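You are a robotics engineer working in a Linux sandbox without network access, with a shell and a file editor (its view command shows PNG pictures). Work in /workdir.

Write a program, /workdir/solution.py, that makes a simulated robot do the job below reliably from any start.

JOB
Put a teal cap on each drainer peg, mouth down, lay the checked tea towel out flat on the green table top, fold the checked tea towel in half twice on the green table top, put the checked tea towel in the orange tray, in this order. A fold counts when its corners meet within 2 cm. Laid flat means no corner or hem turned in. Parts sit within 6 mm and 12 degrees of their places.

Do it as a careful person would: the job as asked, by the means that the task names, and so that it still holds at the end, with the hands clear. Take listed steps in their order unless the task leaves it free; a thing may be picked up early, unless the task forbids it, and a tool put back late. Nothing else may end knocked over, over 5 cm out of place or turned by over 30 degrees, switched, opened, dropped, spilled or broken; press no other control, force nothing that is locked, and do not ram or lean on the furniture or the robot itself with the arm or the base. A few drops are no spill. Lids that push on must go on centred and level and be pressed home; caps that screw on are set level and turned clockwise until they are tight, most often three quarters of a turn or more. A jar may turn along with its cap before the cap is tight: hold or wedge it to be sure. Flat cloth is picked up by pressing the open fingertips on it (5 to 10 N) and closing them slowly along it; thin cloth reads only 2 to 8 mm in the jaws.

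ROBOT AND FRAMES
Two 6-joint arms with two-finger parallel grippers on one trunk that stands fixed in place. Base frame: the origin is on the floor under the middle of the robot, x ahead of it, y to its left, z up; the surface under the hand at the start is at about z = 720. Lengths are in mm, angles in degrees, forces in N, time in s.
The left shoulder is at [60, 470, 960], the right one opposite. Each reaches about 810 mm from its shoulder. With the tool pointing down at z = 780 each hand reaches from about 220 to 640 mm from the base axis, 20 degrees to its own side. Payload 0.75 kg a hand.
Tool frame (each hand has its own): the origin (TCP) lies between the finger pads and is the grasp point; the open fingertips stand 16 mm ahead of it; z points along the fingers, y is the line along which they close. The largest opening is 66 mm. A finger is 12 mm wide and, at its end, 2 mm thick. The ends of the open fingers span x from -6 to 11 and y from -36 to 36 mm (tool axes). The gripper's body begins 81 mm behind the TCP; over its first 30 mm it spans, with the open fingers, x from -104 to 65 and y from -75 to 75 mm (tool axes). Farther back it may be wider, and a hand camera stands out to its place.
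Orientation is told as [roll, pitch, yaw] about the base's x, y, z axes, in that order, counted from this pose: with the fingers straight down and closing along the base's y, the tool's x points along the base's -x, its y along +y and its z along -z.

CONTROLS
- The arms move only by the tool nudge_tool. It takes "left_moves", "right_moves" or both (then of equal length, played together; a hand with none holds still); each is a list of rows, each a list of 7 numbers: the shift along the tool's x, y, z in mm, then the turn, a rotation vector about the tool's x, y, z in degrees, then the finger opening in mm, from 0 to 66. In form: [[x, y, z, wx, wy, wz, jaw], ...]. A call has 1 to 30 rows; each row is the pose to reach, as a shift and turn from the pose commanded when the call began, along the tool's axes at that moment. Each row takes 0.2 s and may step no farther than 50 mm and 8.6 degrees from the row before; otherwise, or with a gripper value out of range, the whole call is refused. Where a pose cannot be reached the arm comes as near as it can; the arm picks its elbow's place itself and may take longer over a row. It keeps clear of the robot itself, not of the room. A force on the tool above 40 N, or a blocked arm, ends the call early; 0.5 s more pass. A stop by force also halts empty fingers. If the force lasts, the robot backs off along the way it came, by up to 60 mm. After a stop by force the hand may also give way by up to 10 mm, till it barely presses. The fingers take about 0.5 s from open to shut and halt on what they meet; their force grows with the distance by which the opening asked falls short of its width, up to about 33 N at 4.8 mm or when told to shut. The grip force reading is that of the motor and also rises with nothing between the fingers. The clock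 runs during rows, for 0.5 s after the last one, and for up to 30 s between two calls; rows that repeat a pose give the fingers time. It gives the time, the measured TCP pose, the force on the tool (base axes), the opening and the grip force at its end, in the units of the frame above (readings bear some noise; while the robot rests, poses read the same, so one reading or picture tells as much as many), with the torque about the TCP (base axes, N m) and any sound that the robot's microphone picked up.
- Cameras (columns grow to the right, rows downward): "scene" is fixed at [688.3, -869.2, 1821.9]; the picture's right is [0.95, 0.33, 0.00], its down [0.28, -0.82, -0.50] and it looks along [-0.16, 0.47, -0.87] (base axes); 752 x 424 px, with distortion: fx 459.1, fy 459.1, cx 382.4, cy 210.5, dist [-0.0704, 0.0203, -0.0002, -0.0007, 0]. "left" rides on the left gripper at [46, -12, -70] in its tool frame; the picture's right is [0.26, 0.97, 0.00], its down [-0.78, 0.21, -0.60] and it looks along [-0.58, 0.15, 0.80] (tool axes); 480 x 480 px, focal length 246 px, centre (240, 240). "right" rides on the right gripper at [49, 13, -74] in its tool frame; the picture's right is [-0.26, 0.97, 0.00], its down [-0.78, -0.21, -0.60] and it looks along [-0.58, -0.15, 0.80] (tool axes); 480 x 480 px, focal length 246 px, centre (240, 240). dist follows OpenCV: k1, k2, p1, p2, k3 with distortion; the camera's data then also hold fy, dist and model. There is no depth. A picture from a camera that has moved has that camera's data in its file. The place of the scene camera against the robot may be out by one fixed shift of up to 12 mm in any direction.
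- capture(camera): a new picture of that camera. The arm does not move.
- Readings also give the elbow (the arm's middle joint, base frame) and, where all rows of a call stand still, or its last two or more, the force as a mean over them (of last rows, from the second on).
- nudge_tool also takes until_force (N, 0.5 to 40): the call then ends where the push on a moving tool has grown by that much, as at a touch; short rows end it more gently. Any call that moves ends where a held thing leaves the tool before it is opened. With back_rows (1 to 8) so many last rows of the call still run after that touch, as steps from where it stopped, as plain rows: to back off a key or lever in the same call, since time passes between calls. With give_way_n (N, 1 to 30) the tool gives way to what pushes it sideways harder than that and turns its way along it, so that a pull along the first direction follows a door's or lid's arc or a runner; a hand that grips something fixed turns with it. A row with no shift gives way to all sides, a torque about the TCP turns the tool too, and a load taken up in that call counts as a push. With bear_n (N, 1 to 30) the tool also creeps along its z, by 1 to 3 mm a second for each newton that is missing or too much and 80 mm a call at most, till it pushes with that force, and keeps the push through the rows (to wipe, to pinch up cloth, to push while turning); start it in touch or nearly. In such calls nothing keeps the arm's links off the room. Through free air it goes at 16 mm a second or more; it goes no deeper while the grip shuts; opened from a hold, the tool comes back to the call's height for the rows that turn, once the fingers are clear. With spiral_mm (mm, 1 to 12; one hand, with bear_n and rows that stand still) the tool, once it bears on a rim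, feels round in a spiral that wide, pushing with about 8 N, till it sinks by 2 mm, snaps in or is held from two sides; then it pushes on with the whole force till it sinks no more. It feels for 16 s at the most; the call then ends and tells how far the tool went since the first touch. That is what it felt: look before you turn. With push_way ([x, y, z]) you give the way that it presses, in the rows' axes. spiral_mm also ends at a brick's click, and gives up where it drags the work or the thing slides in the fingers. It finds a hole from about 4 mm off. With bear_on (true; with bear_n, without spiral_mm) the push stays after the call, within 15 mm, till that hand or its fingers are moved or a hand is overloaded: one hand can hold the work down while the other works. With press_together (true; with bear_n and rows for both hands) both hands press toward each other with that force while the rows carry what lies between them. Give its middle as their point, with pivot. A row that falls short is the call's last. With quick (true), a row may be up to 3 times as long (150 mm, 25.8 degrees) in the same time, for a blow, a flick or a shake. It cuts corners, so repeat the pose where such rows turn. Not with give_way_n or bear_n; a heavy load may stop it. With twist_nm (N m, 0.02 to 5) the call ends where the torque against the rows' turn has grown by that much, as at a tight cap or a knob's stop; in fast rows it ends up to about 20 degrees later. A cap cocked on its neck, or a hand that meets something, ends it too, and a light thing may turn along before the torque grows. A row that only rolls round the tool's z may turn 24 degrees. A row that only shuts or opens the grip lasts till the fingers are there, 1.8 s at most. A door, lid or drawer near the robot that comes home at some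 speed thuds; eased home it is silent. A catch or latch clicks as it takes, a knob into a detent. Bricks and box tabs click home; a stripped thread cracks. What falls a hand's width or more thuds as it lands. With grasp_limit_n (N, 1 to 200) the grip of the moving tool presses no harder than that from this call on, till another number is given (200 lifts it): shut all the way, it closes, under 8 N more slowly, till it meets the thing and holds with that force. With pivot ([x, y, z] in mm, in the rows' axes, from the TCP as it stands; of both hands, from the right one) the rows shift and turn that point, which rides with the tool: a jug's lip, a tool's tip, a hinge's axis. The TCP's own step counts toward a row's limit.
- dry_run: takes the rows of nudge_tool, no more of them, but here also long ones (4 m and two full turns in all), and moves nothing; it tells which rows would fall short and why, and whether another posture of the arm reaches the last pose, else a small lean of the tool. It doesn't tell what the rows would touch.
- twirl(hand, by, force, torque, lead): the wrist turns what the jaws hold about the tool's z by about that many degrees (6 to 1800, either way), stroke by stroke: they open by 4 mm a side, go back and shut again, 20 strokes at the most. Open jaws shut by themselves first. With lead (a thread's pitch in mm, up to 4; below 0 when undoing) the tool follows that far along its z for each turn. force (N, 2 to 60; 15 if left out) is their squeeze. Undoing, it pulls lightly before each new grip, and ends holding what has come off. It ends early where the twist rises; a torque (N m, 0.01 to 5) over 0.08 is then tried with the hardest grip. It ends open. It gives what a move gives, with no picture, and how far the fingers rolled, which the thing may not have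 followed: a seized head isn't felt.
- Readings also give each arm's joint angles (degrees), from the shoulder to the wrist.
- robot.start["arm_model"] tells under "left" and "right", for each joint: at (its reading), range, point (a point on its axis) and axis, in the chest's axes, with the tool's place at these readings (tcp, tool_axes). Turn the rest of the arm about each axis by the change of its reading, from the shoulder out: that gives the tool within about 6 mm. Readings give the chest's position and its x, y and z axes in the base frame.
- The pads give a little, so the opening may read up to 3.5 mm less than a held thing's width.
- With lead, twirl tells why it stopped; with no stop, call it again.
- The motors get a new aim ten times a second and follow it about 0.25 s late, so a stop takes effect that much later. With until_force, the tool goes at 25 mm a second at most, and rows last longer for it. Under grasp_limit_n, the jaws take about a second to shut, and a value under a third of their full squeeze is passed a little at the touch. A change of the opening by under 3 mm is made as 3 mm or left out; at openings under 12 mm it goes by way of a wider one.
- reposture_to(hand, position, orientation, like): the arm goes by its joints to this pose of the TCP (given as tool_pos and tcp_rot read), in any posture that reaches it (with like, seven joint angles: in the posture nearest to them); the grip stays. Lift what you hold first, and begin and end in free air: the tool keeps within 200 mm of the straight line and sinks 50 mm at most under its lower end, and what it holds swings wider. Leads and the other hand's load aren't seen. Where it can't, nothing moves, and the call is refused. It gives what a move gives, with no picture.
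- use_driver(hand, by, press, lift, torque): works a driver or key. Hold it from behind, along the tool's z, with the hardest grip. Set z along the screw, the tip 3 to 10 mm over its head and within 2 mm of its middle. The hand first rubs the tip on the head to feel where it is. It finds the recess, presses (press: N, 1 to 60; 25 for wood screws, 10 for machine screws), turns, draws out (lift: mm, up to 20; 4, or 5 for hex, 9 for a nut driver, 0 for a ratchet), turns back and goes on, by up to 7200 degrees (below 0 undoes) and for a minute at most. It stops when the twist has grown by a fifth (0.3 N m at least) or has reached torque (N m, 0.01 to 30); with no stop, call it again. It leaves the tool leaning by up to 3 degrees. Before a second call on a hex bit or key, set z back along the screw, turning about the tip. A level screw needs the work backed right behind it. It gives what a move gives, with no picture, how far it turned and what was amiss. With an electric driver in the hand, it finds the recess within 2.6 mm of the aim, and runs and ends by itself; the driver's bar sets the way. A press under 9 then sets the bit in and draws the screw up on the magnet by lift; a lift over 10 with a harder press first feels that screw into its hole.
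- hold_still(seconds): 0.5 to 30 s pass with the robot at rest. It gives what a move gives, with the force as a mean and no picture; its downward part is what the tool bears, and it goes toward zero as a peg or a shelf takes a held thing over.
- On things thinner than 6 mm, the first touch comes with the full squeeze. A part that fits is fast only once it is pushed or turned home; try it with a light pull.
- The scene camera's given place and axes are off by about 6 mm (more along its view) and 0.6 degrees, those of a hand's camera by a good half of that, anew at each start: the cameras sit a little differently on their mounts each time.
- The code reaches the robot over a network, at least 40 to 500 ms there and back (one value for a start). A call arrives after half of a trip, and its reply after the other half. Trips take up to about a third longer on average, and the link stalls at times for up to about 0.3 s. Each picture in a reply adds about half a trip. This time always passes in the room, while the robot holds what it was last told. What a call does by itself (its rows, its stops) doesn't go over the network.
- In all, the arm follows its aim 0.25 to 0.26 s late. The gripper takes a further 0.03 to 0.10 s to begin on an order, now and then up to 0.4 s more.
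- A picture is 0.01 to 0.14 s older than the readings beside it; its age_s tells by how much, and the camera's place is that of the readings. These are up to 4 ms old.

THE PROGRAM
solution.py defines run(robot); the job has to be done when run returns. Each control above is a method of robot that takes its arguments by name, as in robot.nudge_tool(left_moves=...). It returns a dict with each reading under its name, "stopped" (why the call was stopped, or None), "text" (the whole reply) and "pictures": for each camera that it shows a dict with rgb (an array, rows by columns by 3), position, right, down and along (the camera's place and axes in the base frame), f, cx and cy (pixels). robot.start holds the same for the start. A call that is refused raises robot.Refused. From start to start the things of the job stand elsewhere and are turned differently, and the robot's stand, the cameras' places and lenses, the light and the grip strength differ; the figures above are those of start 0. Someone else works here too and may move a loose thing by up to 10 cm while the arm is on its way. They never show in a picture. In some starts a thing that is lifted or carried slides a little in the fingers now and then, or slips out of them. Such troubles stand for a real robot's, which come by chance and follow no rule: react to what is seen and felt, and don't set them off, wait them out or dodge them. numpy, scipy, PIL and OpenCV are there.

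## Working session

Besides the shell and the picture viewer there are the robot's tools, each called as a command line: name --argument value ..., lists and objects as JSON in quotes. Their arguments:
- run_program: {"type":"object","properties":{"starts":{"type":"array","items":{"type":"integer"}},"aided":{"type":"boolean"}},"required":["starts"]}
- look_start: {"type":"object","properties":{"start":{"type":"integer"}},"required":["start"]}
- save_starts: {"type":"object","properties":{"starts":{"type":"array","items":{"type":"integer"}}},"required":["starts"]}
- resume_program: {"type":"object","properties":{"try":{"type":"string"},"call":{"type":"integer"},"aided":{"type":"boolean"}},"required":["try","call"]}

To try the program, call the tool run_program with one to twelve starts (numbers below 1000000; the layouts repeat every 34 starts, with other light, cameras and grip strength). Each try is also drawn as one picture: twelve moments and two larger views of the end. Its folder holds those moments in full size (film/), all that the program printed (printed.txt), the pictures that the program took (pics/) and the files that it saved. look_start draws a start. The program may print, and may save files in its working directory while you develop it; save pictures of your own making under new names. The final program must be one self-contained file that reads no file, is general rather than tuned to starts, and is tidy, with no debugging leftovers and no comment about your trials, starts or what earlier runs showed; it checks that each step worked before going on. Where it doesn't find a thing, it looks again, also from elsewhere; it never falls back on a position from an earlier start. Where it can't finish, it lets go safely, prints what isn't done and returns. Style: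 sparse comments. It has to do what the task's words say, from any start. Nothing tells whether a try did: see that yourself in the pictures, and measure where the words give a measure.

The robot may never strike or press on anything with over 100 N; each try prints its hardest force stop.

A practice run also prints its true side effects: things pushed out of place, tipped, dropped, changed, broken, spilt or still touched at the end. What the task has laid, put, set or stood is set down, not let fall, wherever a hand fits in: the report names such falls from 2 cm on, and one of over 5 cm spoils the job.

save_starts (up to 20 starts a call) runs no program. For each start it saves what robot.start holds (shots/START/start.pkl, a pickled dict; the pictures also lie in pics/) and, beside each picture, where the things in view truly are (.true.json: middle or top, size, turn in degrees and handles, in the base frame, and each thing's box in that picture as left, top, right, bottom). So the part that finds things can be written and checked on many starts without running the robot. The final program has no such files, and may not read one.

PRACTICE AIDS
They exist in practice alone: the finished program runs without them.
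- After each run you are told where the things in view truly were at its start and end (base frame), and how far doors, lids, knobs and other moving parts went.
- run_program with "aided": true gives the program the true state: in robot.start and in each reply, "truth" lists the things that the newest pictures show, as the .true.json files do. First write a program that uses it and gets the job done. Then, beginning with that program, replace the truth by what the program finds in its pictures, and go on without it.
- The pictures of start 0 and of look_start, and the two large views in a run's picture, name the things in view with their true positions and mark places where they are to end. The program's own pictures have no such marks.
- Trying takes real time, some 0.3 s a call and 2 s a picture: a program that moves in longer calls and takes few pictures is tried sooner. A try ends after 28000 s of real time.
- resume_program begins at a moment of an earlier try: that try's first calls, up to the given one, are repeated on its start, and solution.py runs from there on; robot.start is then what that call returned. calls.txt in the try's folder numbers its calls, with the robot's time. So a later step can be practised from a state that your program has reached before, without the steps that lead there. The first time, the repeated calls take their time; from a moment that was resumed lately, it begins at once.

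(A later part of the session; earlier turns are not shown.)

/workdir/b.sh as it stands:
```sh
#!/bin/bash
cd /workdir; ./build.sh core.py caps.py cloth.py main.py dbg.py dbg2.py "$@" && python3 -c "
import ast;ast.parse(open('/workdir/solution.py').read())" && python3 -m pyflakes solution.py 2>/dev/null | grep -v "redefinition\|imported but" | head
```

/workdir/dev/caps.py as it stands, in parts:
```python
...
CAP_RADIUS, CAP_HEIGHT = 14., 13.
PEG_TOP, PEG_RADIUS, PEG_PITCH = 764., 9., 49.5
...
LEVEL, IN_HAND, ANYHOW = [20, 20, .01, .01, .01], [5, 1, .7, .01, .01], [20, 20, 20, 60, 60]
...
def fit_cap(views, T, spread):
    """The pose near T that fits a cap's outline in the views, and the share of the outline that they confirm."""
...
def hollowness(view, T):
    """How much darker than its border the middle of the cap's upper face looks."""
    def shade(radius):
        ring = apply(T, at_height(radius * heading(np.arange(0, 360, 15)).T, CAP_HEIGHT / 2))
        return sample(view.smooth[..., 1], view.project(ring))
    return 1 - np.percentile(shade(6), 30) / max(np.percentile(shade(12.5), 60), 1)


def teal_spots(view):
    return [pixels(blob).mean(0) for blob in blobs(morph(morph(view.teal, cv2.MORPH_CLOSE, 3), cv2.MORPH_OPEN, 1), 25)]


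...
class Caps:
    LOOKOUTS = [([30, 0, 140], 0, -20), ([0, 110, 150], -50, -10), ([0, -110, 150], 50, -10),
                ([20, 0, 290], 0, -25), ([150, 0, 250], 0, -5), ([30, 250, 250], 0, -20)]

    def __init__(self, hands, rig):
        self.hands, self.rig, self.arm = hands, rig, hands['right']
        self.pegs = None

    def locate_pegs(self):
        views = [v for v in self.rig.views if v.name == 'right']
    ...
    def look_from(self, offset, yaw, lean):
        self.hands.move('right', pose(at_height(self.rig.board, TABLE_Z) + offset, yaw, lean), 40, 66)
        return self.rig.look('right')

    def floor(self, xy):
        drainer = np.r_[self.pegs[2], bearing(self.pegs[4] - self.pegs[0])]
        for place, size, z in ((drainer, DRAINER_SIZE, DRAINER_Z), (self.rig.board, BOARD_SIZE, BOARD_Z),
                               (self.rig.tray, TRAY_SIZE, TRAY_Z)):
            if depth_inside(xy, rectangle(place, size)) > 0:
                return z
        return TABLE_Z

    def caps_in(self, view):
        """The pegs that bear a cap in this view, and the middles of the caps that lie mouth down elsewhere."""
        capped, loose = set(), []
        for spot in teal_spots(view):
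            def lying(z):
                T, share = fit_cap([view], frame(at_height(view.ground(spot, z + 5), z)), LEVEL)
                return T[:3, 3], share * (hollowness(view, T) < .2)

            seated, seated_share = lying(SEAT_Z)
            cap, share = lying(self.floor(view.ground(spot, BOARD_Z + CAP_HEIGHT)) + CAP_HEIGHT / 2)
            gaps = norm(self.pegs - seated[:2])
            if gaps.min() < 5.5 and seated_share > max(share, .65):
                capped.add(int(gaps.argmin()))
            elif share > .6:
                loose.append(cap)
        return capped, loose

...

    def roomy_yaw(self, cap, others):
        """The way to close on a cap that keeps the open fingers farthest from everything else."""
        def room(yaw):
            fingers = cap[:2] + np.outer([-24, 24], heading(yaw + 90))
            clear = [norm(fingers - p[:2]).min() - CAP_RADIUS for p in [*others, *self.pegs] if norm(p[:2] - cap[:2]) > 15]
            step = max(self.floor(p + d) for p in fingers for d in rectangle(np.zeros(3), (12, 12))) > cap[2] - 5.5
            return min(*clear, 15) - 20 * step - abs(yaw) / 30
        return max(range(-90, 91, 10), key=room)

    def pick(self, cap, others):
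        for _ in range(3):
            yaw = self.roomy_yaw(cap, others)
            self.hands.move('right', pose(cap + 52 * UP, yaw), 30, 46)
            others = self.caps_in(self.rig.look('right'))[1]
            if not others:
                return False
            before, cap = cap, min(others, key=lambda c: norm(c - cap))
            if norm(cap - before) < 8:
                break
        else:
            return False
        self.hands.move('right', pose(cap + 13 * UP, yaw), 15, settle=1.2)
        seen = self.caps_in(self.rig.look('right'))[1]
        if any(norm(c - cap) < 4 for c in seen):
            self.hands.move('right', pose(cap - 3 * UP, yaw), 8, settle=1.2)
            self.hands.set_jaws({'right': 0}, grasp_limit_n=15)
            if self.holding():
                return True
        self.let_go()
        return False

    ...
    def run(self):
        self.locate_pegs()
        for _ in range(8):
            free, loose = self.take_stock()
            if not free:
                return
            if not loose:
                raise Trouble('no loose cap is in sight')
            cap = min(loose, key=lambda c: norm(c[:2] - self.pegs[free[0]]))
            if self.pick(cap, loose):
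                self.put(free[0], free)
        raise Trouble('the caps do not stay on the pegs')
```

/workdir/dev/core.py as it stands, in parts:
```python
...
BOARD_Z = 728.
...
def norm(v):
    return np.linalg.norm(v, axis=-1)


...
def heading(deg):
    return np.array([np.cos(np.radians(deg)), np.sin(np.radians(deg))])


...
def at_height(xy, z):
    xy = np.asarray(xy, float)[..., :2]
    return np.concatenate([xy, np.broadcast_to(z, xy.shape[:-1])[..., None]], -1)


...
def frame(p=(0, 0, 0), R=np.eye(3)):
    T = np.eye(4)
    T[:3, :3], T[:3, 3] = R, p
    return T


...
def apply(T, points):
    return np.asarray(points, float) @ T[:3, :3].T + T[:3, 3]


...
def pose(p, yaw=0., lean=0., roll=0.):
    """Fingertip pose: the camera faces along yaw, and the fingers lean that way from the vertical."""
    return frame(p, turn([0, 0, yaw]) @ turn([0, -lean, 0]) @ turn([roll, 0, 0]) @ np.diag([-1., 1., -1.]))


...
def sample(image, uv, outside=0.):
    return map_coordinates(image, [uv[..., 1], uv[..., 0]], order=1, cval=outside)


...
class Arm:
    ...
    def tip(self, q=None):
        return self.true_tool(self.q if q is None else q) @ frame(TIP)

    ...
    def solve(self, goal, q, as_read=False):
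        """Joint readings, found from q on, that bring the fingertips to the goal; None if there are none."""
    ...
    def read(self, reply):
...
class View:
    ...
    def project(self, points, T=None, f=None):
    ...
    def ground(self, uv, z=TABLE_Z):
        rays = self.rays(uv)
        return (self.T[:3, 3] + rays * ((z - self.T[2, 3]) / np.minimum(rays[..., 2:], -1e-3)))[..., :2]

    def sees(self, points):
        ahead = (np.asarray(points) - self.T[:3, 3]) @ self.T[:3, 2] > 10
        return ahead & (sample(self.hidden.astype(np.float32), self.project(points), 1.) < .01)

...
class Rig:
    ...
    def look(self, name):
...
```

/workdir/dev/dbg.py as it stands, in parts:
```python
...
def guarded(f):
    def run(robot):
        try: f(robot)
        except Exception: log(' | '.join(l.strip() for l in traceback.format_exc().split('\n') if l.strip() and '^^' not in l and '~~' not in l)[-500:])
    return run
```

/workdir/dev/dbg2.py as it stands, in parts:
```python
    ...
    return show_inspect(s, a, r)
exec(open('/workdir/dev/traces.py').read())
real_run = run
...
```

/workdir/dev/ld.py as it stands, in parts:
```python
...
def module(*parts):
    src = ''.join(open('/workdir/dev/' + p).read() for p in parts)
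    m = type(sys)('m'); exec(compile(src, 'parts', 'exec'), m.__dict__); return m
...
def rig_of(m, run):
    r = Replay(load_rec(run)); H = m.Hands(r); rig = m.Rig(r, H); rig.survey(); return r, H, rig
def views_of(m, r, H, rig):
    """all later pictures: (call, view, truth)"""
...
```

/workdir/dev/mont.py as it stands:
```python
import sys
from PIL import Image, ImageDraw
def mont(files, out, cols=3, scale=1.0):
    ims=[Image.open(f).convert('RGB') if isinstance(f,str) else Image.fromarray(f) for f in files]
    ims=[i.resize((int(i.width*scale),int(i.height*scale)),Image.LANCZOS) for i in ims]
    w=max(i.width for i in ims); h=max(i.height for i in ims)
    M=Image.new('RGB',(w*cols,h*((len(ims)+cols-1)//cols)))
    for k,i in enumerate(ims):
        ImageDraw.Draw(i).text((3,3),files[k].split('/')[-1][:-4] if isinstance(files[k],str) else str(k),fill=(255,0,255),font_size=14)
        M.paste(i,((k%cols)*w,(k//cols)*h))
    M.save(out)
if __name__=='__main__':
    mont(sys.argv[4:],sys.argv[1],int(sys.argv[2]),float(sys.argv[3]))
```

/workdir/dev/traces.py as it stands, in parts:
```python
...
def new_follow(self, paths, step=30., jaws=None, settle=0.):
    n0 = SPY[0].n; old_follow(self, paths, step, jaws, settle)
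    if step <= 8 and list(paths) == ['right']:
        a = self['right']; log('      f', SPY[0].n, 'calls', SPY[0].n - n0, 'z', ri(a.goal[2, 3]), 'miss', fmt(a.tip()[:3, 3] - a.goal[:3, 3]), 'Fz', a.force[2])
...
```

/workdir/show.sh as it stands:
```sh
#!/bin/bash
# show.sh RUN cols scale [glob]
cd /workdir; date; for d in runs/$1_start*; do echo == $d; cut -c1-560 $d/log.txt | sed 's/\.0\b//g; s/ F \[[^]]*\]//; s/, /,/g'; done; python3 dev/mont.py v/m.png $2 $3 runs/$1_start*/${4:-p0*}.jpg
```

```bash
cd /workdir; for d in runs/020_*; do echo == $d; cut -c1-260 $d/log.txt | sed 's/, /,/g'| head -48; done
```

```text
== runs/020_start1
19 locate_tray [62.2,-202.4,-89.9]
      f 30 calls 3 z 732 miss [-0.4,-0.3,-0.4] Fz -5.5
      f 34 calls 1 z 771 miss [-0.4,0.3,-1.3] Fz -4.0
      f 35 calls 1 z 760 miss [1.0,0.5,1.0] Fz 2.8
      f 36 calls 1 z 755 miss [1.3,0.5,0.9] Fz 6.0
38 put ('[((-1.7),1)]',[42.0,-99.4])
44 pick (False,45.0,[[372,-448,759],[275,-409,734],[285,-350,734],[275,-291,734],[285,-232,734]])
50 pick (False,45.0,[[372,-448,759],[275,-409,734],[285,-350,734],[275,-291,734],[285,-232,734]])
56 pick (False,45.9,[[372,-448,759],[275,-409,734],[285,-350,734],[275,-291,734],[285,-232,734]])
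62 pick (False,45.6,[[372,-448,759],[275,-409,734],[285,-350,734],[275,-291,734],[285,-232,734]])
68 pick (False,47.4,[[372,-448,759],[275,-409,734],[285,-350,734],[275,-291,734],[285,-232,734]])
74 pick (False,47.4,[[372,-448,759],[275,-409,734],[285,-350,734],[275,-291,734],[285,-232,734]])
80 pick (False,47.4,[[372,-448,759],[275,-409,734],[285,-350,734],[275,-291,734],[285,-232,734]])
Traceback (most recent call last): | File "solution.py",line 1286,in run | try: f(robot) | File "solution.py",line 1324,in run | SPY.append(Spy(robot)); real_run(SPY[0]); log('END',SPY[0].t,truth_line('towel')) | File "solution.py",line 1202,in run | C
== runs/020_start12
19 locate_tray [60.8,-202.6,-91.4]
      f 29 calls 2 z 732 miss [0.9,0.1,0.6] Fz -4.0
      f 34 calls 2 z 772 miss [0.8,-0.1,0.1] Fz -3.9
      f 35 calls 1 z 761 miss [0.3,-0.6,1.0] Fz 3.5
      f 36 calls 1 z 756 miss [-0.7,0.1,0.6] Fz 5.5
38 put ('[((0.7),1)]',[40.9,-100.1])
44 pick (False,45.7,[[420,-500,759],[325,-459,734],[335,-400,734],[325,-341,734],[335,-282,734]])
      f 56 calls 3 z 731 miss [-0.4,-0.0,-0.5] Fz -4.7
      f 62 calls 3 z 771 miss [0.8,0.3,-0.2] Fz -4.6
      f 63 calls 1 z 760 miss [0.6,0.3,0.4] Fz 2.6
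      f 64 calls 1 z 755 miss [-0.1,-0.3,1.1] Fz 3.0
66 put ('[((-1.1),0)]',[40.5,-50.3])
      f 79 calls 3 z 731 miss [-0.3,-0.4,0.4] Fz -3.0
      f 84 calls 2 z 771 miss [0.0,0.0,-1.1] Fz -3.7
      f 85 calls 1 z 760 miss [-0.2,-0.7,1.0] Fz 3.2
      f 86 calls 1 z 755 miss [-0.3,0.2,0.6] Fz 3.4
88 put ('[((-1.1),0)]',[40.2,-0.1])
94 pick (False,46.1,[[420,-500,759],[419,-450,759],[419,-401,759],[325,-341,734],[335,-282,734]])
      f 106 calls 2 z 732 miss [1.0,0.4,-0.0] Fz -3.6
      f 113 calls 4 z 771 miss [0.6,0.8,0.1] Fz -0.9
      f 114 calls 1 z 760 miss [0.5,0.8,2.9] Fz 3.9
      f 115 calls 1 z 755 miss [1.2,0.7,1.5] Fz 3.3
117 put ('[((0.6),1)]',[40.5,49.8])
121 take_stock ([4],2,[[420,-500,759],[419,-450,759],[419,-401,759],[421,-349,759],[335,-282,734]])
123 pick (False,46.1,[[420,-500,759],[419,-450,759],[419,-401,759],[421,-349,759],[335,-282,734]])
129 pick (False,46.1,[[420,-500,759],[419,-450,759],[419,-401,759],[421,-349,759],[335,-282,734]])
Traceback (most recent call last): | File "solution.py",line 1286,in run | try: f(robot) | File "solution.py",line 1324,in run | SPY.append(Spy(robot)); real_run(SPY[0]); log('END',SPY[0].t,truth_line('towel')) | File "solution.py",line 1202,in run | C
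== runs/020_start20
19 locate_tray [61.9,-203.1,-90.0]
      f 29 calls 1 z 731 miss [0.7,0.4,1.0] Fz 3.2
      f 34 calls 2 z 772 miss [-0.0,-0.1,-1.7] Fz -4.9
      f 35 calls 1 z 761 miss [1.2,0.1,1.0] Fz 3.1
      f 36 calls 1 z 756 miss [-1.1,-0.0,1.7] Fz 6.7
38 put ('[((2.1),0)]',[41.1,-100.4])
      f 54 calls 5 z 731 miss [0.1,0.7,0.4] Fz -3.7
      f 61 calls 4 z 771 miss [-0.4,-0.4,0.3] Fz -4.0
      f 62 calls 1 z 760 miss [0.1,-0.9,2.5] Fz 4.2
      f 63 calls 1 z 755 miss [-0.3,0.0,1.2] Fz 5.2
65 put ('[((-0.0),0)]',[41.1,-51.2])
69 take_stock ([0,2,3,4],5,[[369,-450,759],[369,-401,759],[285,-350,734],[275,-291,734],[285,-232,734]])
71 pick (False,45.8,[[369,-450,759],[369,-401,759],[285,-350,734],[275,-291,734],[285,-232,734]])
75 take_stock ([0,2,3,4],5,[[369,-450,759],[369,-401,759],[285,-350,734],[275,-291,734],[285,-232,734]])
77 pick (False,44.9,[[369,-450,759],[369,-401,759],[285,-350,734],[275,-291,734],[285,-232,734]])
81 take_stock ([0,2,3,4],5,[[369,-450,759],[369,-401,759],[285,-350,734],[275,-291,734],[285,-232,734]])
83 pick (False,45.1,[[369,-450,759],[369,-401,759],[285,-350,734],[275,-291,734],[285,-232,734]])
87 take_stock ([0,2,3,4],5,[[369,-450,759],[369,-401,759],[285,-350,734],[275,-291,734],[285,-232,734]])
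89 pick (False,46.1,[[369,-450,759],[369,-401,759],[285,-350,734],[275,-291,734],[285,-232,734]])
93 take_stock ([0,2,3,4],5,[[369,-450,759],[369,-401,759],[285,-350,734],[275,-291,734],[285,-232,734]])
95 pick (False,45.1,[[369,-450,759],[369,-401,759],[285,-350,734],[275,-291,734],[285,-232,734]])
99 take_stock ([0,2,3,4],5,[[369,-450,759],[369,-401,759],[285,-350,734],[275,-291,734],[285,-232,734]])
101 pick (False,45.1,[[369,-450,759],[369,-401,759],[285,-350,734],[275,-291,734],[285,-232,734]])
Traceback (most recent call last): | File "solution.py",line 1286,in run | try: f(robot) | File "solution.py",line 1324,in run | SPY.append(Spy(robot)); real_run(SPY[0]); log('END',SPY[0].t,truth_line('towel')) | File "solution.py",line 1202,in run | C
== runs/020_start3
19 locate_tray [65.2,-200.9,-90.2]
      f 29 calls 2 z 732 miss [0.8,0.0,-0.1] Fz -3.8
      f 34 calls 2 z 771 miss [-1.0,0.6,-0.7] Fz -4.2
      f 35 calls 1 z 760 miss [-0.4,0.4,0.6] Fz 3.5
      f 36 calls 1 z 755 miss [1.3,-0.4,1.4] Fz 3.4
38 put ('[((-1.5),0)]',[41.9,-100.0])
44 pick (False,46.1,[[370,-450,759],[275,-409,734],[285,-350,734],[275,-291,734],[285,-232,734]])
      f 55 calls 3 z 731 miss [0.3,-0.2,0.5] Fz 4.1
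      f 60 calls 2 z 771 miss [-0.7,0.2,-1.2] Fz -5.0
      f 61 calls 1 z 760 miss [0.6,-0.6,1.6] Fz 3.4
      f 62 calls 1 z 755 miss [-1.0,-0.2,0.9] Fz 5.0
64 put ('[((-2.0),0)]',[41.3,-50.2])
70 pick (False,45.8,[[370,-450,759],[368,-400,759],[285,-350,734],[275,-291,734],[285,-232,734]])
76 pick (False,46.1,[[370,-450,759],[368,-400,759],[285,-350,734],[275,-291,734],[285,-232,734]])
      f 87 calls 2 z 731 miss [0.8,0.5,0.3] Fz -4.4
      f 91 calls 1 z 771 miss [-0.6,-0.1,-1.7] Fz -4.1
      f 92 calls 1 z 760 miss [1.2,0.6,2.2] Fz 3.9
      f 93 calls 1 z 755 miss [-0.2,0.2,0.9] Fz 3.8
95 put ('[((-1.1),0)]',[41.0,-0.3])
      f 110 calls 1 z 732 miss [-0.1,-0.3,1.0] Fz 2.8
      f 115 calls 2 z 771 miss [-0.3,-0.1,-1.0] Fz -4.0
      f 116 calls 1 z 760 miss [-0.9,-0.4,-0.9] Fz 2.7
      f 117 calls 1 z 755 miss [-0.2,0.2,1.4] Fz 7.6
119 put ('[((-0.4),0)]',[41.0,49.5])
125 pick (False,46.1,[[370,-450,759],[368,-400,759],[370,-349,759],[368,-301,759],[285,-232,734]])
Traceback (most recent call last): | File "solution.py",line 1286,in run | try: f(robot) | File "solution.py",line 1324,in run | SPY.append(Spy(robot)); real_run(SPY[0]); log('END',SPY[0].t,truth_line('towel')) | File "solution.py",line 1202,in run | C
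```

```bash
cd /workdir && cat > dev/capdbg.py <<'EOF'
import sys; sys.path.insert(0,'/workdir/dev')
from ld import *
np.set_printoptions(precision=1, suppress=True, linewidth=220)
m = module('core.py','caps.py')
ims=[]
for spec in sys.argv[1:]:
    run, calls = spec.split(':'); calls=[int(c) for c in calls.split(',')]
    r,H,rig = rig_of(m,run); C=m.Caps(H,rig); C.locate_pegs()
    r.R=r.R[:max(calls)+1]
    for n,v,truth in views_of(m,r,H,rig):
        if n not in calls: continue
        im=np.clip(v.rgb*(90/v.felt_bright),0,255).astype(np.uint8).copy(); im[v.hidden]//=2
        print(run,n,v.felt_bright)
        for spot in m.teal_spots(v):
            out=[]
            for z in (m.SEAT_Z, C.floor(v.ground(spot,741))+6.5):
                T,share=m.fit_cap([v],m.frame(m.at_height(v.ground(spot,z+5),z)),m.LEVEL)
                out.append((T[:3,3].round(1).tolist(),round(share,2),round(float(m.hollowness(v,T)),2)))
                for p in v.project(m.apply(T,m.RIMS))[::3]: cv2.circle(im,tuple(int(round(c)) for c in p),0,(255,0,0) if z>750 else (255,255,0),1)
            print('   ',spot,out)
        ims.append(im)
while len(ims)%3: ims.append(ims[0]*0)
cv2.imwrite('v/m.png',np.vstack([np.hstack(ims[i:i+3]) for i in range(0,len(ims),3)])[...,::-1])
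EOF
python3 dev/capdbg.py 020_start1:42,44 020_start12:44,123 020_start20:69,71
```

```text
020_start1 42 76.32865
    [208.6 118.2] [([289.1, -232.6, 758.7], np.float64(0.48), -0.13), ([287.7, -233.6, 734.5], np.float64(0.99), -0.18)]
    [174.8 177.3] [([284.2, -283.0, 758.7], np.float64(0.36), -0.1), ([277.4, -292.8, 734.5], np.float64(0.84), -0.06)]
    [204.9 337.4] [([373.0, -449.4, 758.7], np.float64(0.54), -0.05), ([376.9, -463.7, 746.5], np.float64(0.8), -0.01)]
    [175.5 232.1] [([298.4, -330.7, 758.7], 0.0, 0.53), ([295.9, -345.2, 734.5], 0.0, 0.44)]
020_start1 44 51.684525
    [262.  162.4] [([374.9, -450.7, 758.7], np.float64(0.96), -0.01), ([377.4, -450.5, 746.5], np.float64(0.48), -0.02)]
020_start12 44 89.5306
    [252.9 145.3] [([414.7, -503.3, 758.7], np.float64(1.0), -0.02), ([416.4, -503.2, 746.5], np.float64(0.47), -0.02)]
020_start12 123 103.27398
    [232.5 156.6] [([415.9, -350.7, 758.7], np.float64(0.99), -0.04), ([417.2, -352.4, 746.5], np.float64(0.46), -0.03)]
    [186.1 210.8] [([418.2, -392.8, 758.7], 0.0, 0.52), ([421.1, -399.9, 746.5], 0.0, 0.49)]
    [107.9 301.3] [([425.4, -502.9, 758.7], 0.0, -0.03), ([432.5, -537.6, 734.5], 0.0, 0.04)]
    [164.  195.4] [([403.0, -393.7, 758.7], 0.0, 0.54), ([404.5, -400.8, 746.5], 0.0, 0.44)]
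    [135.8 269.3] [([422.5, -456.3, 758.7], 0.0, -0.01), ([425.8, -469.4, 746.5], 0.0, 0.03)]
020_start20 69 100.62414
    [203.2 111.9] [([286.7, -232.5, 758.7], np.float64(0.42), -0.11), ([285.1, -233.4, 734.5], np.float64(0.99), -0.18)]
    [169.1 172.7] [([282.7, -282.4, 758.7], np.float64(0.32), -0.12), ([274.8, -292.7, 734.5], np.float64(0.69), -0.05)]
    [213.4 308.3] [([368.8, -402.3, 758.7], np.float64(0.68), -0.06), ([371.5, -413.0, 746.5], np.float64(0.76), -0.05)]
    [197.3 336.6] [([368.5, -451.1, 758.7], np.float64(0.53), -0.11), ([371.7, -464.5, 746.5], np.float64(0.7), -0.06)]
    [166.7 229. ] [([294.0, -332.0, 758.7], 0.0, 0.15), ([284.1, -352.2, 734.5], np.float64(0.97), 0.72)]
020_start20 71 85.09411
    [350.8  73.3] [([368.6, -403.8, 758.7], np.float64(0.94), -0.03), ([371.2, -398.9, 746.5], np.float64(0.44), -0.01)]
    [251.3 145.8] [([368.8, -452.4, 758.7], np.float64(1.0), -0.0), ([370.3, -453.0, 746.5], np.float64(0.46), -0.01)]
```

View /workdir/v/m.png

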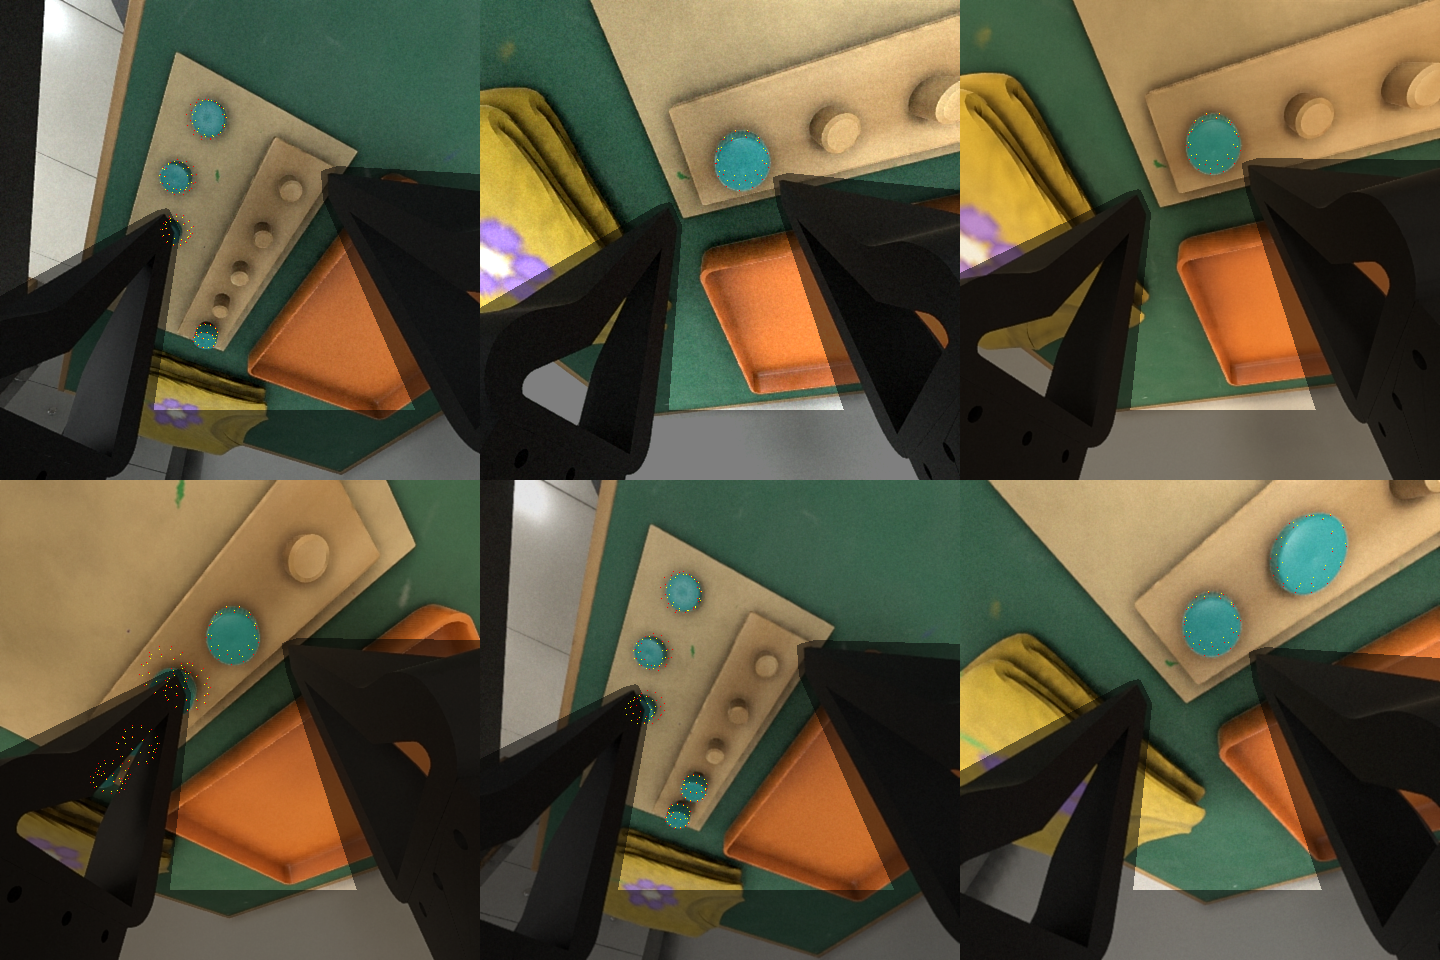

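```bash
cd /workdir && cat > dev/lookouts.py <<'EOF'
import sys; sys.path.insert(0,'/workdir/dev')
from ld import *
import itertools
m = module('core.py','caps.py')
r,H,rig = rig_of(m,'020_start1'); C=m.Caps(H,rig); C.locate_pegs()
v=[v for v in rig.views if v.name=='right'][0]; arm=H['right']
b=m.at_height(rig.board,720)
P=np.array([[b[0]+x,b[1]+y,741] for x in np.arange(-65,0,8) for y in np.arange(-140,141,10)])
Q=np.array([[*(p+14*m.heading(a)),765] for p in C.pegs for a in range(0,360,45)])
res=[]
for dx,dy,z,yaw,lean in itertools.product(range(-20,81,20),range(-60,61,20),(130,160,190,220),(0,15,30),(-40,-30,-20,-10)):
    T=m.pose(b+[dx,dy,z],yaw,lean)
    v.T=T@m.frame(-m.TIP)@arm.mount
    s1,s2=v.sees(P).mean(),v.sees(Q).mean()
    d=v.T[:3,3]-(b+[0,0,30])
    res.append((round(s1+s2,2),-round(np.linalg.norm(d[:2])+d[2]),dx,dy,z,yaw,lean,d.round()))
for x in sorted(res,key=lambda x:x[:2])[::-1][:14]: print(x, arm.solve(m.pose(b+[x[2],x[3],x[4]],x[5],x[6]),arm.q) is not None)
EOF
python3 dev/lookouts.py; python3 dev/capdbg.py 020_start1:22,40 020_start12:119 020_start20:67 020_start3:121,97 | head -50
```

```text
(np.float64(2.0), -297, 40, 0, 220, 15, -10, array([  9.,   4., 287.])) True
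(np.float64(2.0), -299, 20, -20, 220, 0, -10, array([ -9.,  -8., 287.])) True
(np.float64(2.0), -300, 20, 60, 160, 15, -20, array([  6.,  69., 231.])) True
(np.float64(2.0), -302, 20, 0, 220, 0, -10, array([ -9.,  12., 287.])) True
(np.float64(2.0), -303, 80, 0, 130, 0, -40, array([104.,  12., 199.])) True
(np.float64(2.0), -303, 40, 40, 190, 15, -10, array([  9.,  44., 257.])) True
(np.float64(2.0), -304, 40, 60, 160, 15, -20, array([ 26.,  69., 231.])) True
(np.float64(2.0), -305, 40, -20, 220, 15, -10, array([  9., -16., 287.])) True
(np.float64(2.0), -310, 20, 40, 190, 0, -10, array([ -9.,  52., 257.])) True
(np.float64(2.0), -311, 0, 40, 190, 15, -10, array([-31.,  44., 257.])) True
(np.float64(2.0), -312, 80, 60, 130, 15, -30, array([ 83.,  73., 201.])) True
(np.float64(2.0), -313, 40, 20, 220, 15, -10, array([  9.,  24., 287.])) True
(np.float64(2.0), -314, 60, 60, 160, 15, -20, array([ 46.,  69., 231.])) True
(np.float64(2.0), -316, 40, 60, 160, 15, -30, array([ 43.,  73., 231.])) True
020_start1 22 60.063347
    [397.5  40.1] [([294.8, -248.3, 758.7], np.float64(0.28), -0.07), ([288.3, -233.9, 734.5], np.float64(0.83), -0.05)]
    [310.4  50.9] [([284.1, -296.1, 758.7], np.float64(0.38), 0.04), ([278.2, -292.8, 734.5], np.float64(0.95), -0.14)]
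    [235.6  89.8] [([291.5, -350.8, 758.7], np.float64(0.37), -0.02), ([287.9, -351.6, 734.5], np.float64(0.92), -0.15)]
    [162.3  98. ] [([285.6, -400.4, 758.7], np.float64(0.34), -0.07), ([277.9, -410.7, 734.5], np.float64(0.91), -0.05)]
    [103.1 130.6] [([293.7, -452.9, 758.7], np.float64(0.34), -0.08), ([287.7, -469.9, 734.5], np.float64(0.88), -0.04)]
020_start1 40 73.87996
    [402.   35.7] [([294.6, -248.1, 758.7], np.float64(0.33), -0.06), ([288.6, -233.8, 734.5], np.float64(0.82), -0.06)]
    [314.8  47.1] [([284.2, -296.3, 758.7], np.float64(0.36), 0.02), ([278.4, -292.6, 734.5], np.float64(0.95), -0.08)]
    [240.3  86.6] [([291.8, -351.0, 758.7], np.float64(0.38), -0.04), ([288.1, -351.5, 734.5], np.float64(0.95), -0.13)]
    [167.5  95.1] [([285.5, -400.8, 758.7], np.float64(0.34), -0.07), ([278.2, -410.5, 734.5], np.float64(0.92), -0.07)]
    [145.5 217. ] [([367.0, -451.5, 758.7], 0.0, 0.05), ([368.2, -458.3, 746.5], 0.0, 0.01)]
020_start12 119 91.53891
    [377.9  36.3] [([339.1, -297.8, 758.7], np.float64(0.24), -0.08), ([331.0, -285.0, 734.5], np.float64(0.75), -0.05)]
    [245.2 192.1] [([413.5, -403.7, 758.7], np.float64(1.0), -0.07), ([414.0, -404.2, 746.5], np.float64(0.62), -0.03)]
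    [188.2 206.9] [([414.3, -452.6, 758.7], np.float64(0.99), -0.05), ([415.6, -456.1, 746.5], np.float64(0.61), -0.02)]
    [306.3 180. ] [([416.1, -351.9, 758.7], np.float64(1.0), 0.21), ([417.6, -350.7, 746.5], np.float64(0.9), -0.05)]
    [126.1 210.7] [([404.3, -505.0, 758.7], 0.0, 0.44), ([405.0, -512.2, 746.5], 0.0, 0.42)]
020_start20 67 87.668594
    [388.3  35.8] [([291.8, -248.2, 758.7], np.float64(0.3), -0.07), ([285.6, -234.4, 734.5], np.float64(0.73), -0.07)]
    [302.3  46.1] [([281.6, -295.7, 758.7], np.float64(0.38), 0.03), ([275.7, -293.1, 734.5], np.float64(0.82), -0.14)]
    [227.5  86.3] [([288.8, -350.9, 758.7], np.float64(0.4), 0.0), ([285.5, -351.6, 734.5], np.float64(0.82), -0.16)]
    [189.8 210.4] [([368.9, -402.5, 758.7], np.float64(0.99), -0.05), ([370.2, -406.4, 746.5], np.float64(0.75), -0.02)]
    [130.6 215.4] [([361.0, -451.9, 758.7], 0.0, 0.05), ([362.1, -459.1, 746.5], 0.0, 0.03)]
020_start3 97 83.01069
    [383.7  39.7] [([292.8, -242.6, 758.7], np.float64(0.31), -0.07), ([286.3, -229.0, 734.5], np.float64(0.87), -0.06)]
    [298.7  50.3] [([282.4, -291.2, 758.7], np.float64(0.37), 0.03), ([276.6, -288.1, 734.5], np.float64(0.94), -0.12)]
    [250.1 198.2] [([371.5, -346.0, 758.7], np.float64(1.0), -0.05), ([372.4, -346.3, 746.5], np.float64(0.58), -0.03)]
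    [189. 210.] [([370.1, -397.1, 758.7], np.float64(0.99), -0.06), ([371.2, -400.4, 746.5], np.float64(0.49), -0.02)]
    [129.3 216.3] [([363.4, -448.2, 758.7], 0.0, 0.13), ([364.4, -455.5, 746.5], 0.0, 0.08)]
020_start3 121 84.5504
    [378.6  38.1] [([292.5, -242.6, 758.7], np.float64(0.32), -0.08), ([286.2, -229.1, 734.5], np.float64(0.85), -0.07)]
    [247.5 196.5] [([371.4, -345.9, 758.7], np.float64(1.0), -0.09), ([372.1, -346.5, 746.5], np.float64(0.61), -0.05)]
    [186.9 208.6] [([370.0, -396.9, 758.7], np.float64(1.0), -0.05), ([371.0, -400.4, 746.5], np.float64(0.54), -0.02)]
    [305.4 178.8] [([369.6, -297.3, 758.7], np.float64(0.98), -0.04), ([370.3, -296.0, 746.5], np.float64(0.67), -0.07)]
    [128.3 216. ] [([363.9, -447.3, 758.7], 0.0, 0.05), ([364.9, -454.5, 746.5], 0.0, 0.0)]
```

View /workdir/v/m.png

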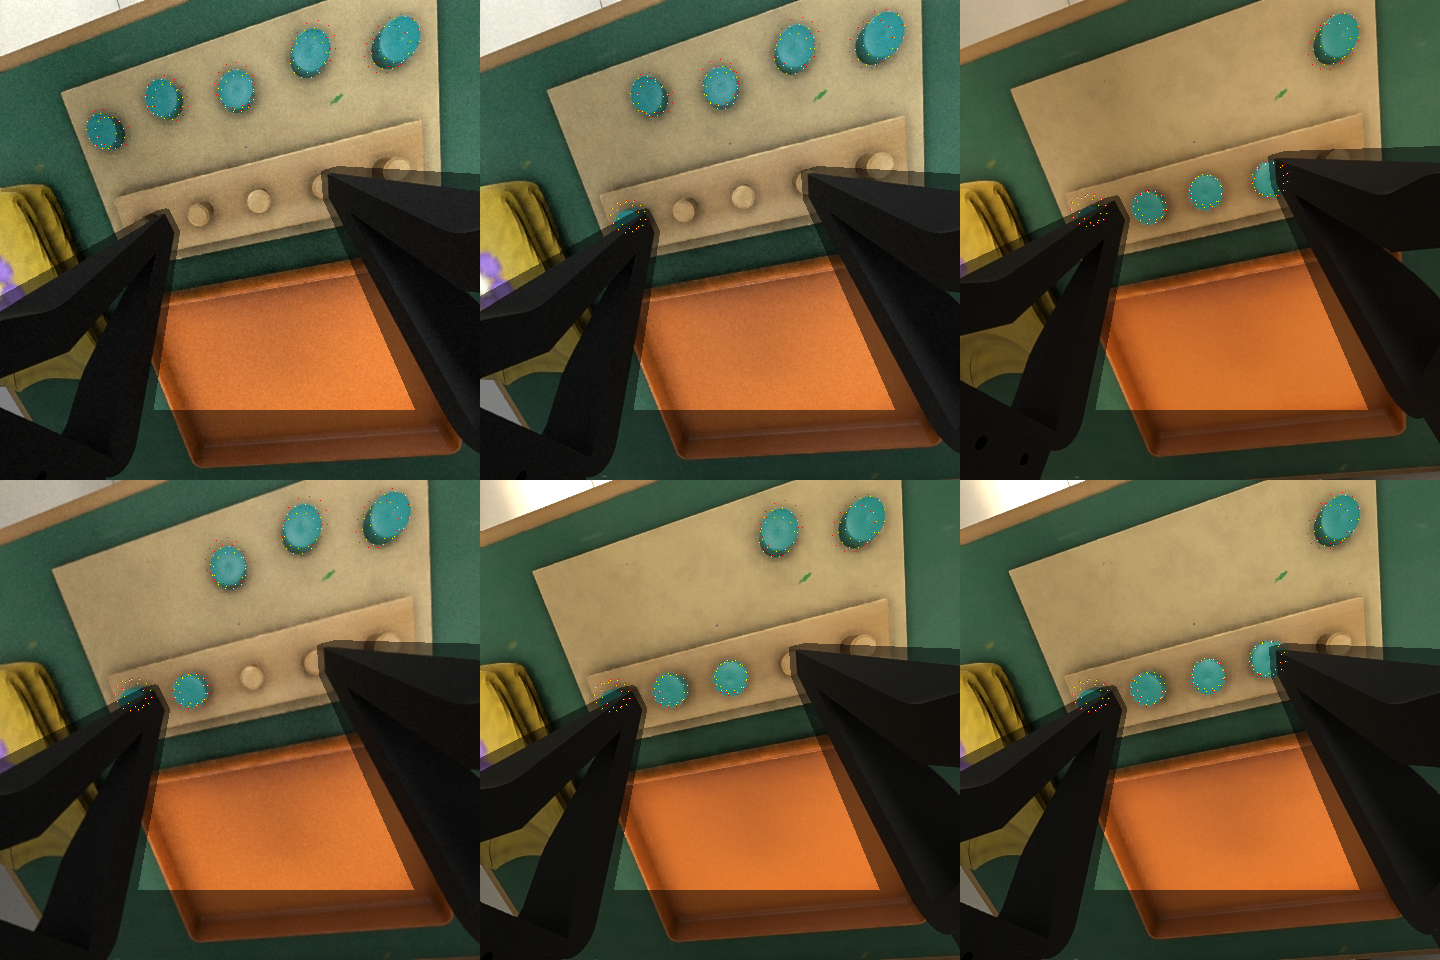

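```bash
cd /workdir && python3 - <<'EOF'
p='dev/caps.py'; s=open(p).read()
a=s.index("    LOOKOUTS ="); b=s.index("    def __init__(self, hands, rig):")
s=s[:a]+'''    LOOKOUTS = [([40, 40, 185], 15, -15), ([110, 0, 150], 15, -15), ([-30, 0, 170], 15, -15), ([40, -130, 190], 15, -10),
                ([30, 200, 220], 15, -15), ([220, 0, 230], 15, -5)]

'''+s[b:]
a=s.index("    def caps_in(self, view):"); b=s.index("    def roomy_yaw(self")
s=s[:a]+'''    def covered(self, view):
        """The pegs whose tops are teal in this view."""
        tops = at_height(self.pegs[:, None] + 5 * heading(np.arange(0, 360, 30)).T, PEG_TOP + 1)
        teal = sample(view.teal.astype(np.float32), view.project(tops)) * view.sees(tops)
        return set(np.flatnonzero(teal.mean(1) > .6).tolist())

    def loose_in(self, view):
        """The middles of the caps that lie mouth down off the pegs."""
        loose = []
        for spot in teal_spots(view):
            if norm(self.pegs - view.ground(spot, PEG_TOP)).min() > CAP_RADIUS:
                z = self.floor(view.ground(spot, BOARD_Z + CAP_HEIGHT)) + CAP_HEIGHT / 2
                T, share = fit_cap([view], frame(at_height(view.ground(spot, z + 5), z)), LEVEL)
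                if share > .55 and hollowness(view, T) < .2:
                    loose.append(T[:3, 3])
        return loose

    def take_stock(self):
        capped, loose = set(), []
        for lookout in self.LOOKOUTS:
            view = self.look_from(*lookout)
            capped |= self.covered(view)
            loose += [c for c in self.loose_in(view) if all(norm(c - known) > 15 for known in loose)]
            if len(capped) + len(loose) >= len(self.pegs):
                break
        return [i for i in range(len(self.pegs)) if i not in capped], loose

'''+s[b:]
s=s.replace("self.caps_in(self.rig.look('right'))[1]","self.loose_in(self.rig.look('right'))")
s=s.replace("for _ in range(8):\n            free, loose","for _ in range(12):\n            free, loose")
open(p,'w').write(s)
p='dev/traces.py'; s=open(p).read()
s=s.replace("if step <= 8 and list(paths) == ['right']:","if step <= 8 and list(paths) == ['right'] and norm(self['right'].tip()[:2, 3] - self['right'].goal[:2, 3]) > 2:")
open(p,'w').write(s)
p='dev/dbg.py'; s=open(p).read()
s=s.replace("[-500:])","[-330:])")
open(p,'w').write(s)
EOF
sed -i 's/cut -c1-560/cut -c1-420/' show.sh; ./b.sh; python3 dev/fake.py 020_start1 19 2>&1 | tail -5
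```

```text
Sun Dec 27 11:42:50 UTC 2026
172 take_stock ([0, 1, 2, 3, 4], 1, [[285, -468, 734], [275, -409, 734], [285, -350, 734], [275, -291, 734], [285, -232, 734]])
174 pick (False, 46.0, [[285, -468, 734], [275, -409, 734], [285, -350, 734], [275, -291, 734], [285, -232, 734]])
186 take_stock ([0, 1, 2, 3, 4], 1, [[285, -468, 734], [275, -409, 734], [285, -350, 734], [275, -291, 734], [285, -232, 734]])
188 pick (False, 46.0, [[285, -468, 734], [275, -409, 734], [285, -350, 734], [275, -291, 734], [285, -232, 734]])
ne 1324, in run | SPY.append(Spy(robot)); real_run(SPY[0]); log('END', SPY[0].t, truth_line('towel')) | File "/workdir/solution.py", line 1202, in run | Caps(hands, rig).run() | File "/workdir/solution.py", line 948, in run | raise Trouble('the caps do not stay on the pegs') | <run_path>.Trouble: the caps do not stay on the pegs
```

run_program --starts '[1,12,3,20]' --aided true

```text
start 1: the program ran to its end; ended at 365 s after 234 calls; force stops 0; side effects: none; picture: runs/021_start1/film.png
truly, at the start (base frame, mm): teal bottle cap middle [285.0, -468.0, 734.0], turned -90.0 degrees; teal bottle cap middle [275.0, -409.0, 734.0], turned -40.0 degrees; teal bottle cap middle [285.0, -350.0, 734.0], turned 10.0 degrees; teal bottle cap middle [275.0, -291.0, 734.0], turned 60.0 degrees; teal bottle cap middle [285.0, -232.0, 734.0], turned 110.0 degrees; checked tea towel middle [418.0, 239.0, 720.0], its own corners [[165.0, 168.0, 673.0], [573.0, 13.0, 722.0], [690.0, 307.0, 721.0], [254.0, 462.0, 721.0]], 100% lying open; orange tray top [563.0, -350.0, 724.0], turned 0.0 degrees; cap drainer middle [370.0, -350.0, 746.0], turned 0.0 degrees; draining board middle [328.0, -350.0, 724.0], turned 0.0 degrees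; orange tray middle [563.0, -350.0, 735.0], turned 0.0 degrees; folded yellow t-shirt middle [421.0, -638.0, 751.0], turned -89.0 degrees; folded yellow t-shirt middle [419.0, -635.0, 730.0], turned -91.0 degrees
truly, at the end (base frame, mm): teal bottle cap middle [369.0, -449.0, 759.0], turned -91.0 degrees; teal bottle cap middle [370.0, -400.0, 759.0], turned -40.0 degrees; teal bottle cap middle [370.0, -349.0, 759.0], turned 11.0 degrees; teal bottle cap middle [366.0, -301.0, 759.0], turned 61.0 degrees; teal bottle cap middle [367.0, -249.0, 759.0], turned 110.0 degrees; checked tea towel middle [418.0, 239.0, 720.0], its own corners [[165.0, 168.0, 673.0], [573.0, 13.0, 722.0], [690.0, 307.0, 721.0], [254.0, 462.0, 721.0]], 100% lying open; green table top top [498.0, -150.0, 720.0], turned -90.0 degrees; orange tray top [563.0, -350.0, 724.0], turned 0.0 degrees; cap drainer middle [369.0, -350.0, 746.0], turned 0.0 degrees; draining board middle [328.0, -350.0, 724.0], turned 0.0 degrees; folded yellow t-shirt middle [421.0, -638.0, 751.0], turned -89.0 degrees; folded yellow t-shirt middle [419.0, -635.0, 730.0], turned -91.0 degrees; orange tray middle [563.0, -350.0, 735.0], turned 0.0 degrees

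start 12: the program ran to its end; ended at 470 s after 266 calls; force stops 0; side effects: none; picture: runs/021_start12/film.png
truly, at the start (base frame, mm): teal bottle cap middle [335.0, -518.0, 734.0], turned -90.0 degrees; teal bottle cap middle [325.0, -459.0, 734.0], turned -40.0 degrees; teal bottle cap middle [335.0, -400.0, 734.0], turned 10.0 degrees; teal bottle cap middle [325.0, -341.0, 734.0], turned 60.0 degrees; teal bottle cap middle [335.0, -282.0, 734.0], turned 110.0 degrees; checked tea towel middle [426.0, 154.0, 718.0], its own corners [[233.0, 44.0, 637.0], [609.0, -48.0, 722.0], [684.0, 260.0, 721.0], [233.0, 351.0, 712.0]], 97% lying open; green table top top [548.0, -200.0, 720.0], turned -90.0 degrees; orange tray top [613.0, -400.0, 724.0], turned 0.0 degrees; draining board middle [378.0, -400.0, 724.0], turned 0.0 degrees; cap drainer middle [420.0, -400.0, 746.0], turned 0.0 degrees; orange tray middle [613.0, -400.0, 735.0], turned 0.0 degrees; folded yellow t-shirt middle [471.0, -688.0, 751.0], turned -89.0 degrees; folded yellow t-shirt middle [469.0, -685.0, 730.0], turned -91.0 degrees
truly, at the end (base frame, mm): teal bottle cap middle [424.0, -500.0, 759.0], turned -90.0 degrees; teal bottle cap middle [420.0, -450.0, 759.0], turned -40.0 degrees; teal bottle cap middle [419.0, -400.0, 759.0], turned 10.0 degrees; teal bottle cap middle [421.0, -351.0, 759.0], turned 60.0 degrees; teal bottle cap middle [417.0, -299.0, 759.0], turned 111.0 degrees; checked tea towel middle [395.0, 61.0, 729.0], its own corners [[467.0, 239.0, 721.0], [464.0, -85.0, 721.0], [468.0, -101.0, 721.0], [471.0, 223.0, 723.0]], 37% lying open; green table top top [548.0, -200.0, 720.0], turned -90.0 degrees; orange tray top [613.0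, -400.0, 724.0], turned 0.0 degrees; cap drainer middle [420.0, -400.0, 746.0], turned 0.0 degrees; draining board middle [378.0, -400.0, 724.0], turned 0.0 degrees; orange tray middle [613.0, -400.0, 735.0], turned 0.0 degrees

start 3: the program ran to its end; ended at 488 s after 275 calls; force stops 0; side effects: none; picture: runs/021_start3/film.png
truly, at the start (base frame, mm): teal bottle cap middle [285.0, -468.0, 734.0], turned -90.0 degrees; teal bottle cap middle [275.0, -409.0, 734.0], turned -40.0 degrees; teal bottle cap middle [285.0, -350.0, 734.0], turned 10.0 degrees; teal bottle cap middle [275.0, -291.0, 734.0], turned 60.0 degrees; teal bottle cap middle [285.0, -232.0, 734.0], turned 110.0 degrees; checked tea towel middle [449.0, 200.0, 721.0], its own corners [[204.0, 46.0, 721.0], [667.0, 34.0, 722.0], [687.0, 349.0, 721.0], [224.0, 362.0, 721.0]], 100% lying open; green table top top [498.0, -150.0, 720.0], turned -90.0 degrees; orange tray top [563.0, -350.0, 724.0], turned 0.0 degrees; cap drainer middle [370.0, -350.0, 746.0], turned 0.0 degrees; draining board middle [328.0, -350.0, 724.0], turned 0.0 degrees; orange tray middle [563.0, -350.0, 735.0], turned 0.0 degrees; folded yellow t-shirt middle [421.0, -638.0, 751.0], turned -89.0 degrees; folded yellow t-shirt middle [419.0, -635.0, 730.0], turned -91.0 degrees
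truly, at the end (base frame, mm): teal bottle cap middle [367.0, -450.0, 759.0], turned -91.0 degrees; teal bottle cap middle [368.0, -401.0, 759.0], turned -40.0 degrees; teal bottle cap middle [371.0, -348.0, 759.0], turned 10.0 degrees; teal bottle cap middle [368.0, -301.0, 759.0], turned 60.0 degrees; teal bottle cap middle [368.0, -249.0, 759.0], turned 111.0 degrees; checked tea towel middle [383.0, 98.0, 728.0], its own corners [[442.0, 289.0, 721.0], [440.0, -70.0, 721.0], [442.0, -82.0, 721.0], [452.0, 259.0, 723.0]], 39% lying open; green table top top [498.0, -150.0, 720.0], turned -90.0 degrees; orange tray top [563.0, -350.0, 724.0], turned 0.0 degrees; cap drainer middle [370.0, -350.0, 746.0], turned 0.0 degrees; draining board middle [328.0, -350.0, 724.0], turned 0.0 degrees; orange tray middle [563.0, -350.0, 735.0], turned 0.0 degrees

start 20: the program ran to its end; ended at 298 s after 227 calls; force stops 0; side effects: none; picture: runs/021_start20/film.png
truly, at the start (base frame, mm): teal bottle cap middle [285.0, -468.0, 734.0], turned -90.0 degrees; teal bottle cap middle [275.0, -409.0, 734.0], turned -40.0 degrees; teal bottle cap middle [285.0, -350.0, 734.0], turned 10.0 degrees; teal bottle cap middle [275.0, -291.0, 734.0], turned 60.0 degrees; teal bottle cap middle [285.0, -232.0, 734.0], turned 110.0 degrees; checked tea towel middle [430.0, 263.0, 721.0], its own corners [[213.0, 72.0, 721.0], [671.0, 133.0, 722.0], [641.0, 448.0, 721.0], [183.0, 387.0, 718.0]], 100% lying open; green table top top [498.0, -150.0, 720.0], turned -90.0 degrees; orange tray top [563.0, -350.0, 724.0], turned 0.0 degrees; cap drainer middle [370.0, -350.0, 746.0], turned 0.0 degrees; draining board middle [328.0, -350.0, 724.0], turned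 0.0 degrees; folded yellow t-shirt middle [421.0, -638.0, 751.0], turned -89.0 degrees; folded yellow t-shirt middle [419.0, -635.0, 730.0], turned -91.0 degrees; orange tray middle [563.0, -350.0, 735.0], turned 0.0 degrees
truly, at the end (base frame, mm): teal bottle cap middle [372.0, -449.0, 759.0], turned -90.0 degrees; teal bottle cap middle [369.0, -399.0, 759.0], turned -40.0 degrees; teal bottle cap middle [370.0, -350.0, 759.0], turned 9.0 degrees; teal bottle cap middle [369.0, -300.0, 759.0], turned 63.0 degrees; teal bottle cap middle [371.0, -250.0, 759.0], turned 110.0 degrees; checked tea towel middle [430.0, 263.0, 721.0], its own corners [[213.0, 72.0, 721.0], [671.0, 133.0, 722.0], [641.0, 448.0, 721.0], [183.0, 387.0, 718.0]], 100% lying open; green table top top [498.0, -150.0, 720.0], turned -90.0 degrees; orange tray top [563.0, -350.0, 724.0], turned 0.0 degrees; cap drainer middle [370.0, -350.0, 746.0], turned 0.0 degrees; draining board middle [328.0, -350.0, 724.0], turned 0.0 degrees; folded yellow t-shirt middle [421.0, -638.0, 751.0], turned -89.0 degrees; folded yellow t-shirt middle [419.0, -635.0, 730.0], turned -91.0 degrees; orange tray middle [563.0, -350.0, 735.0], turned 0.0 degrees
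```

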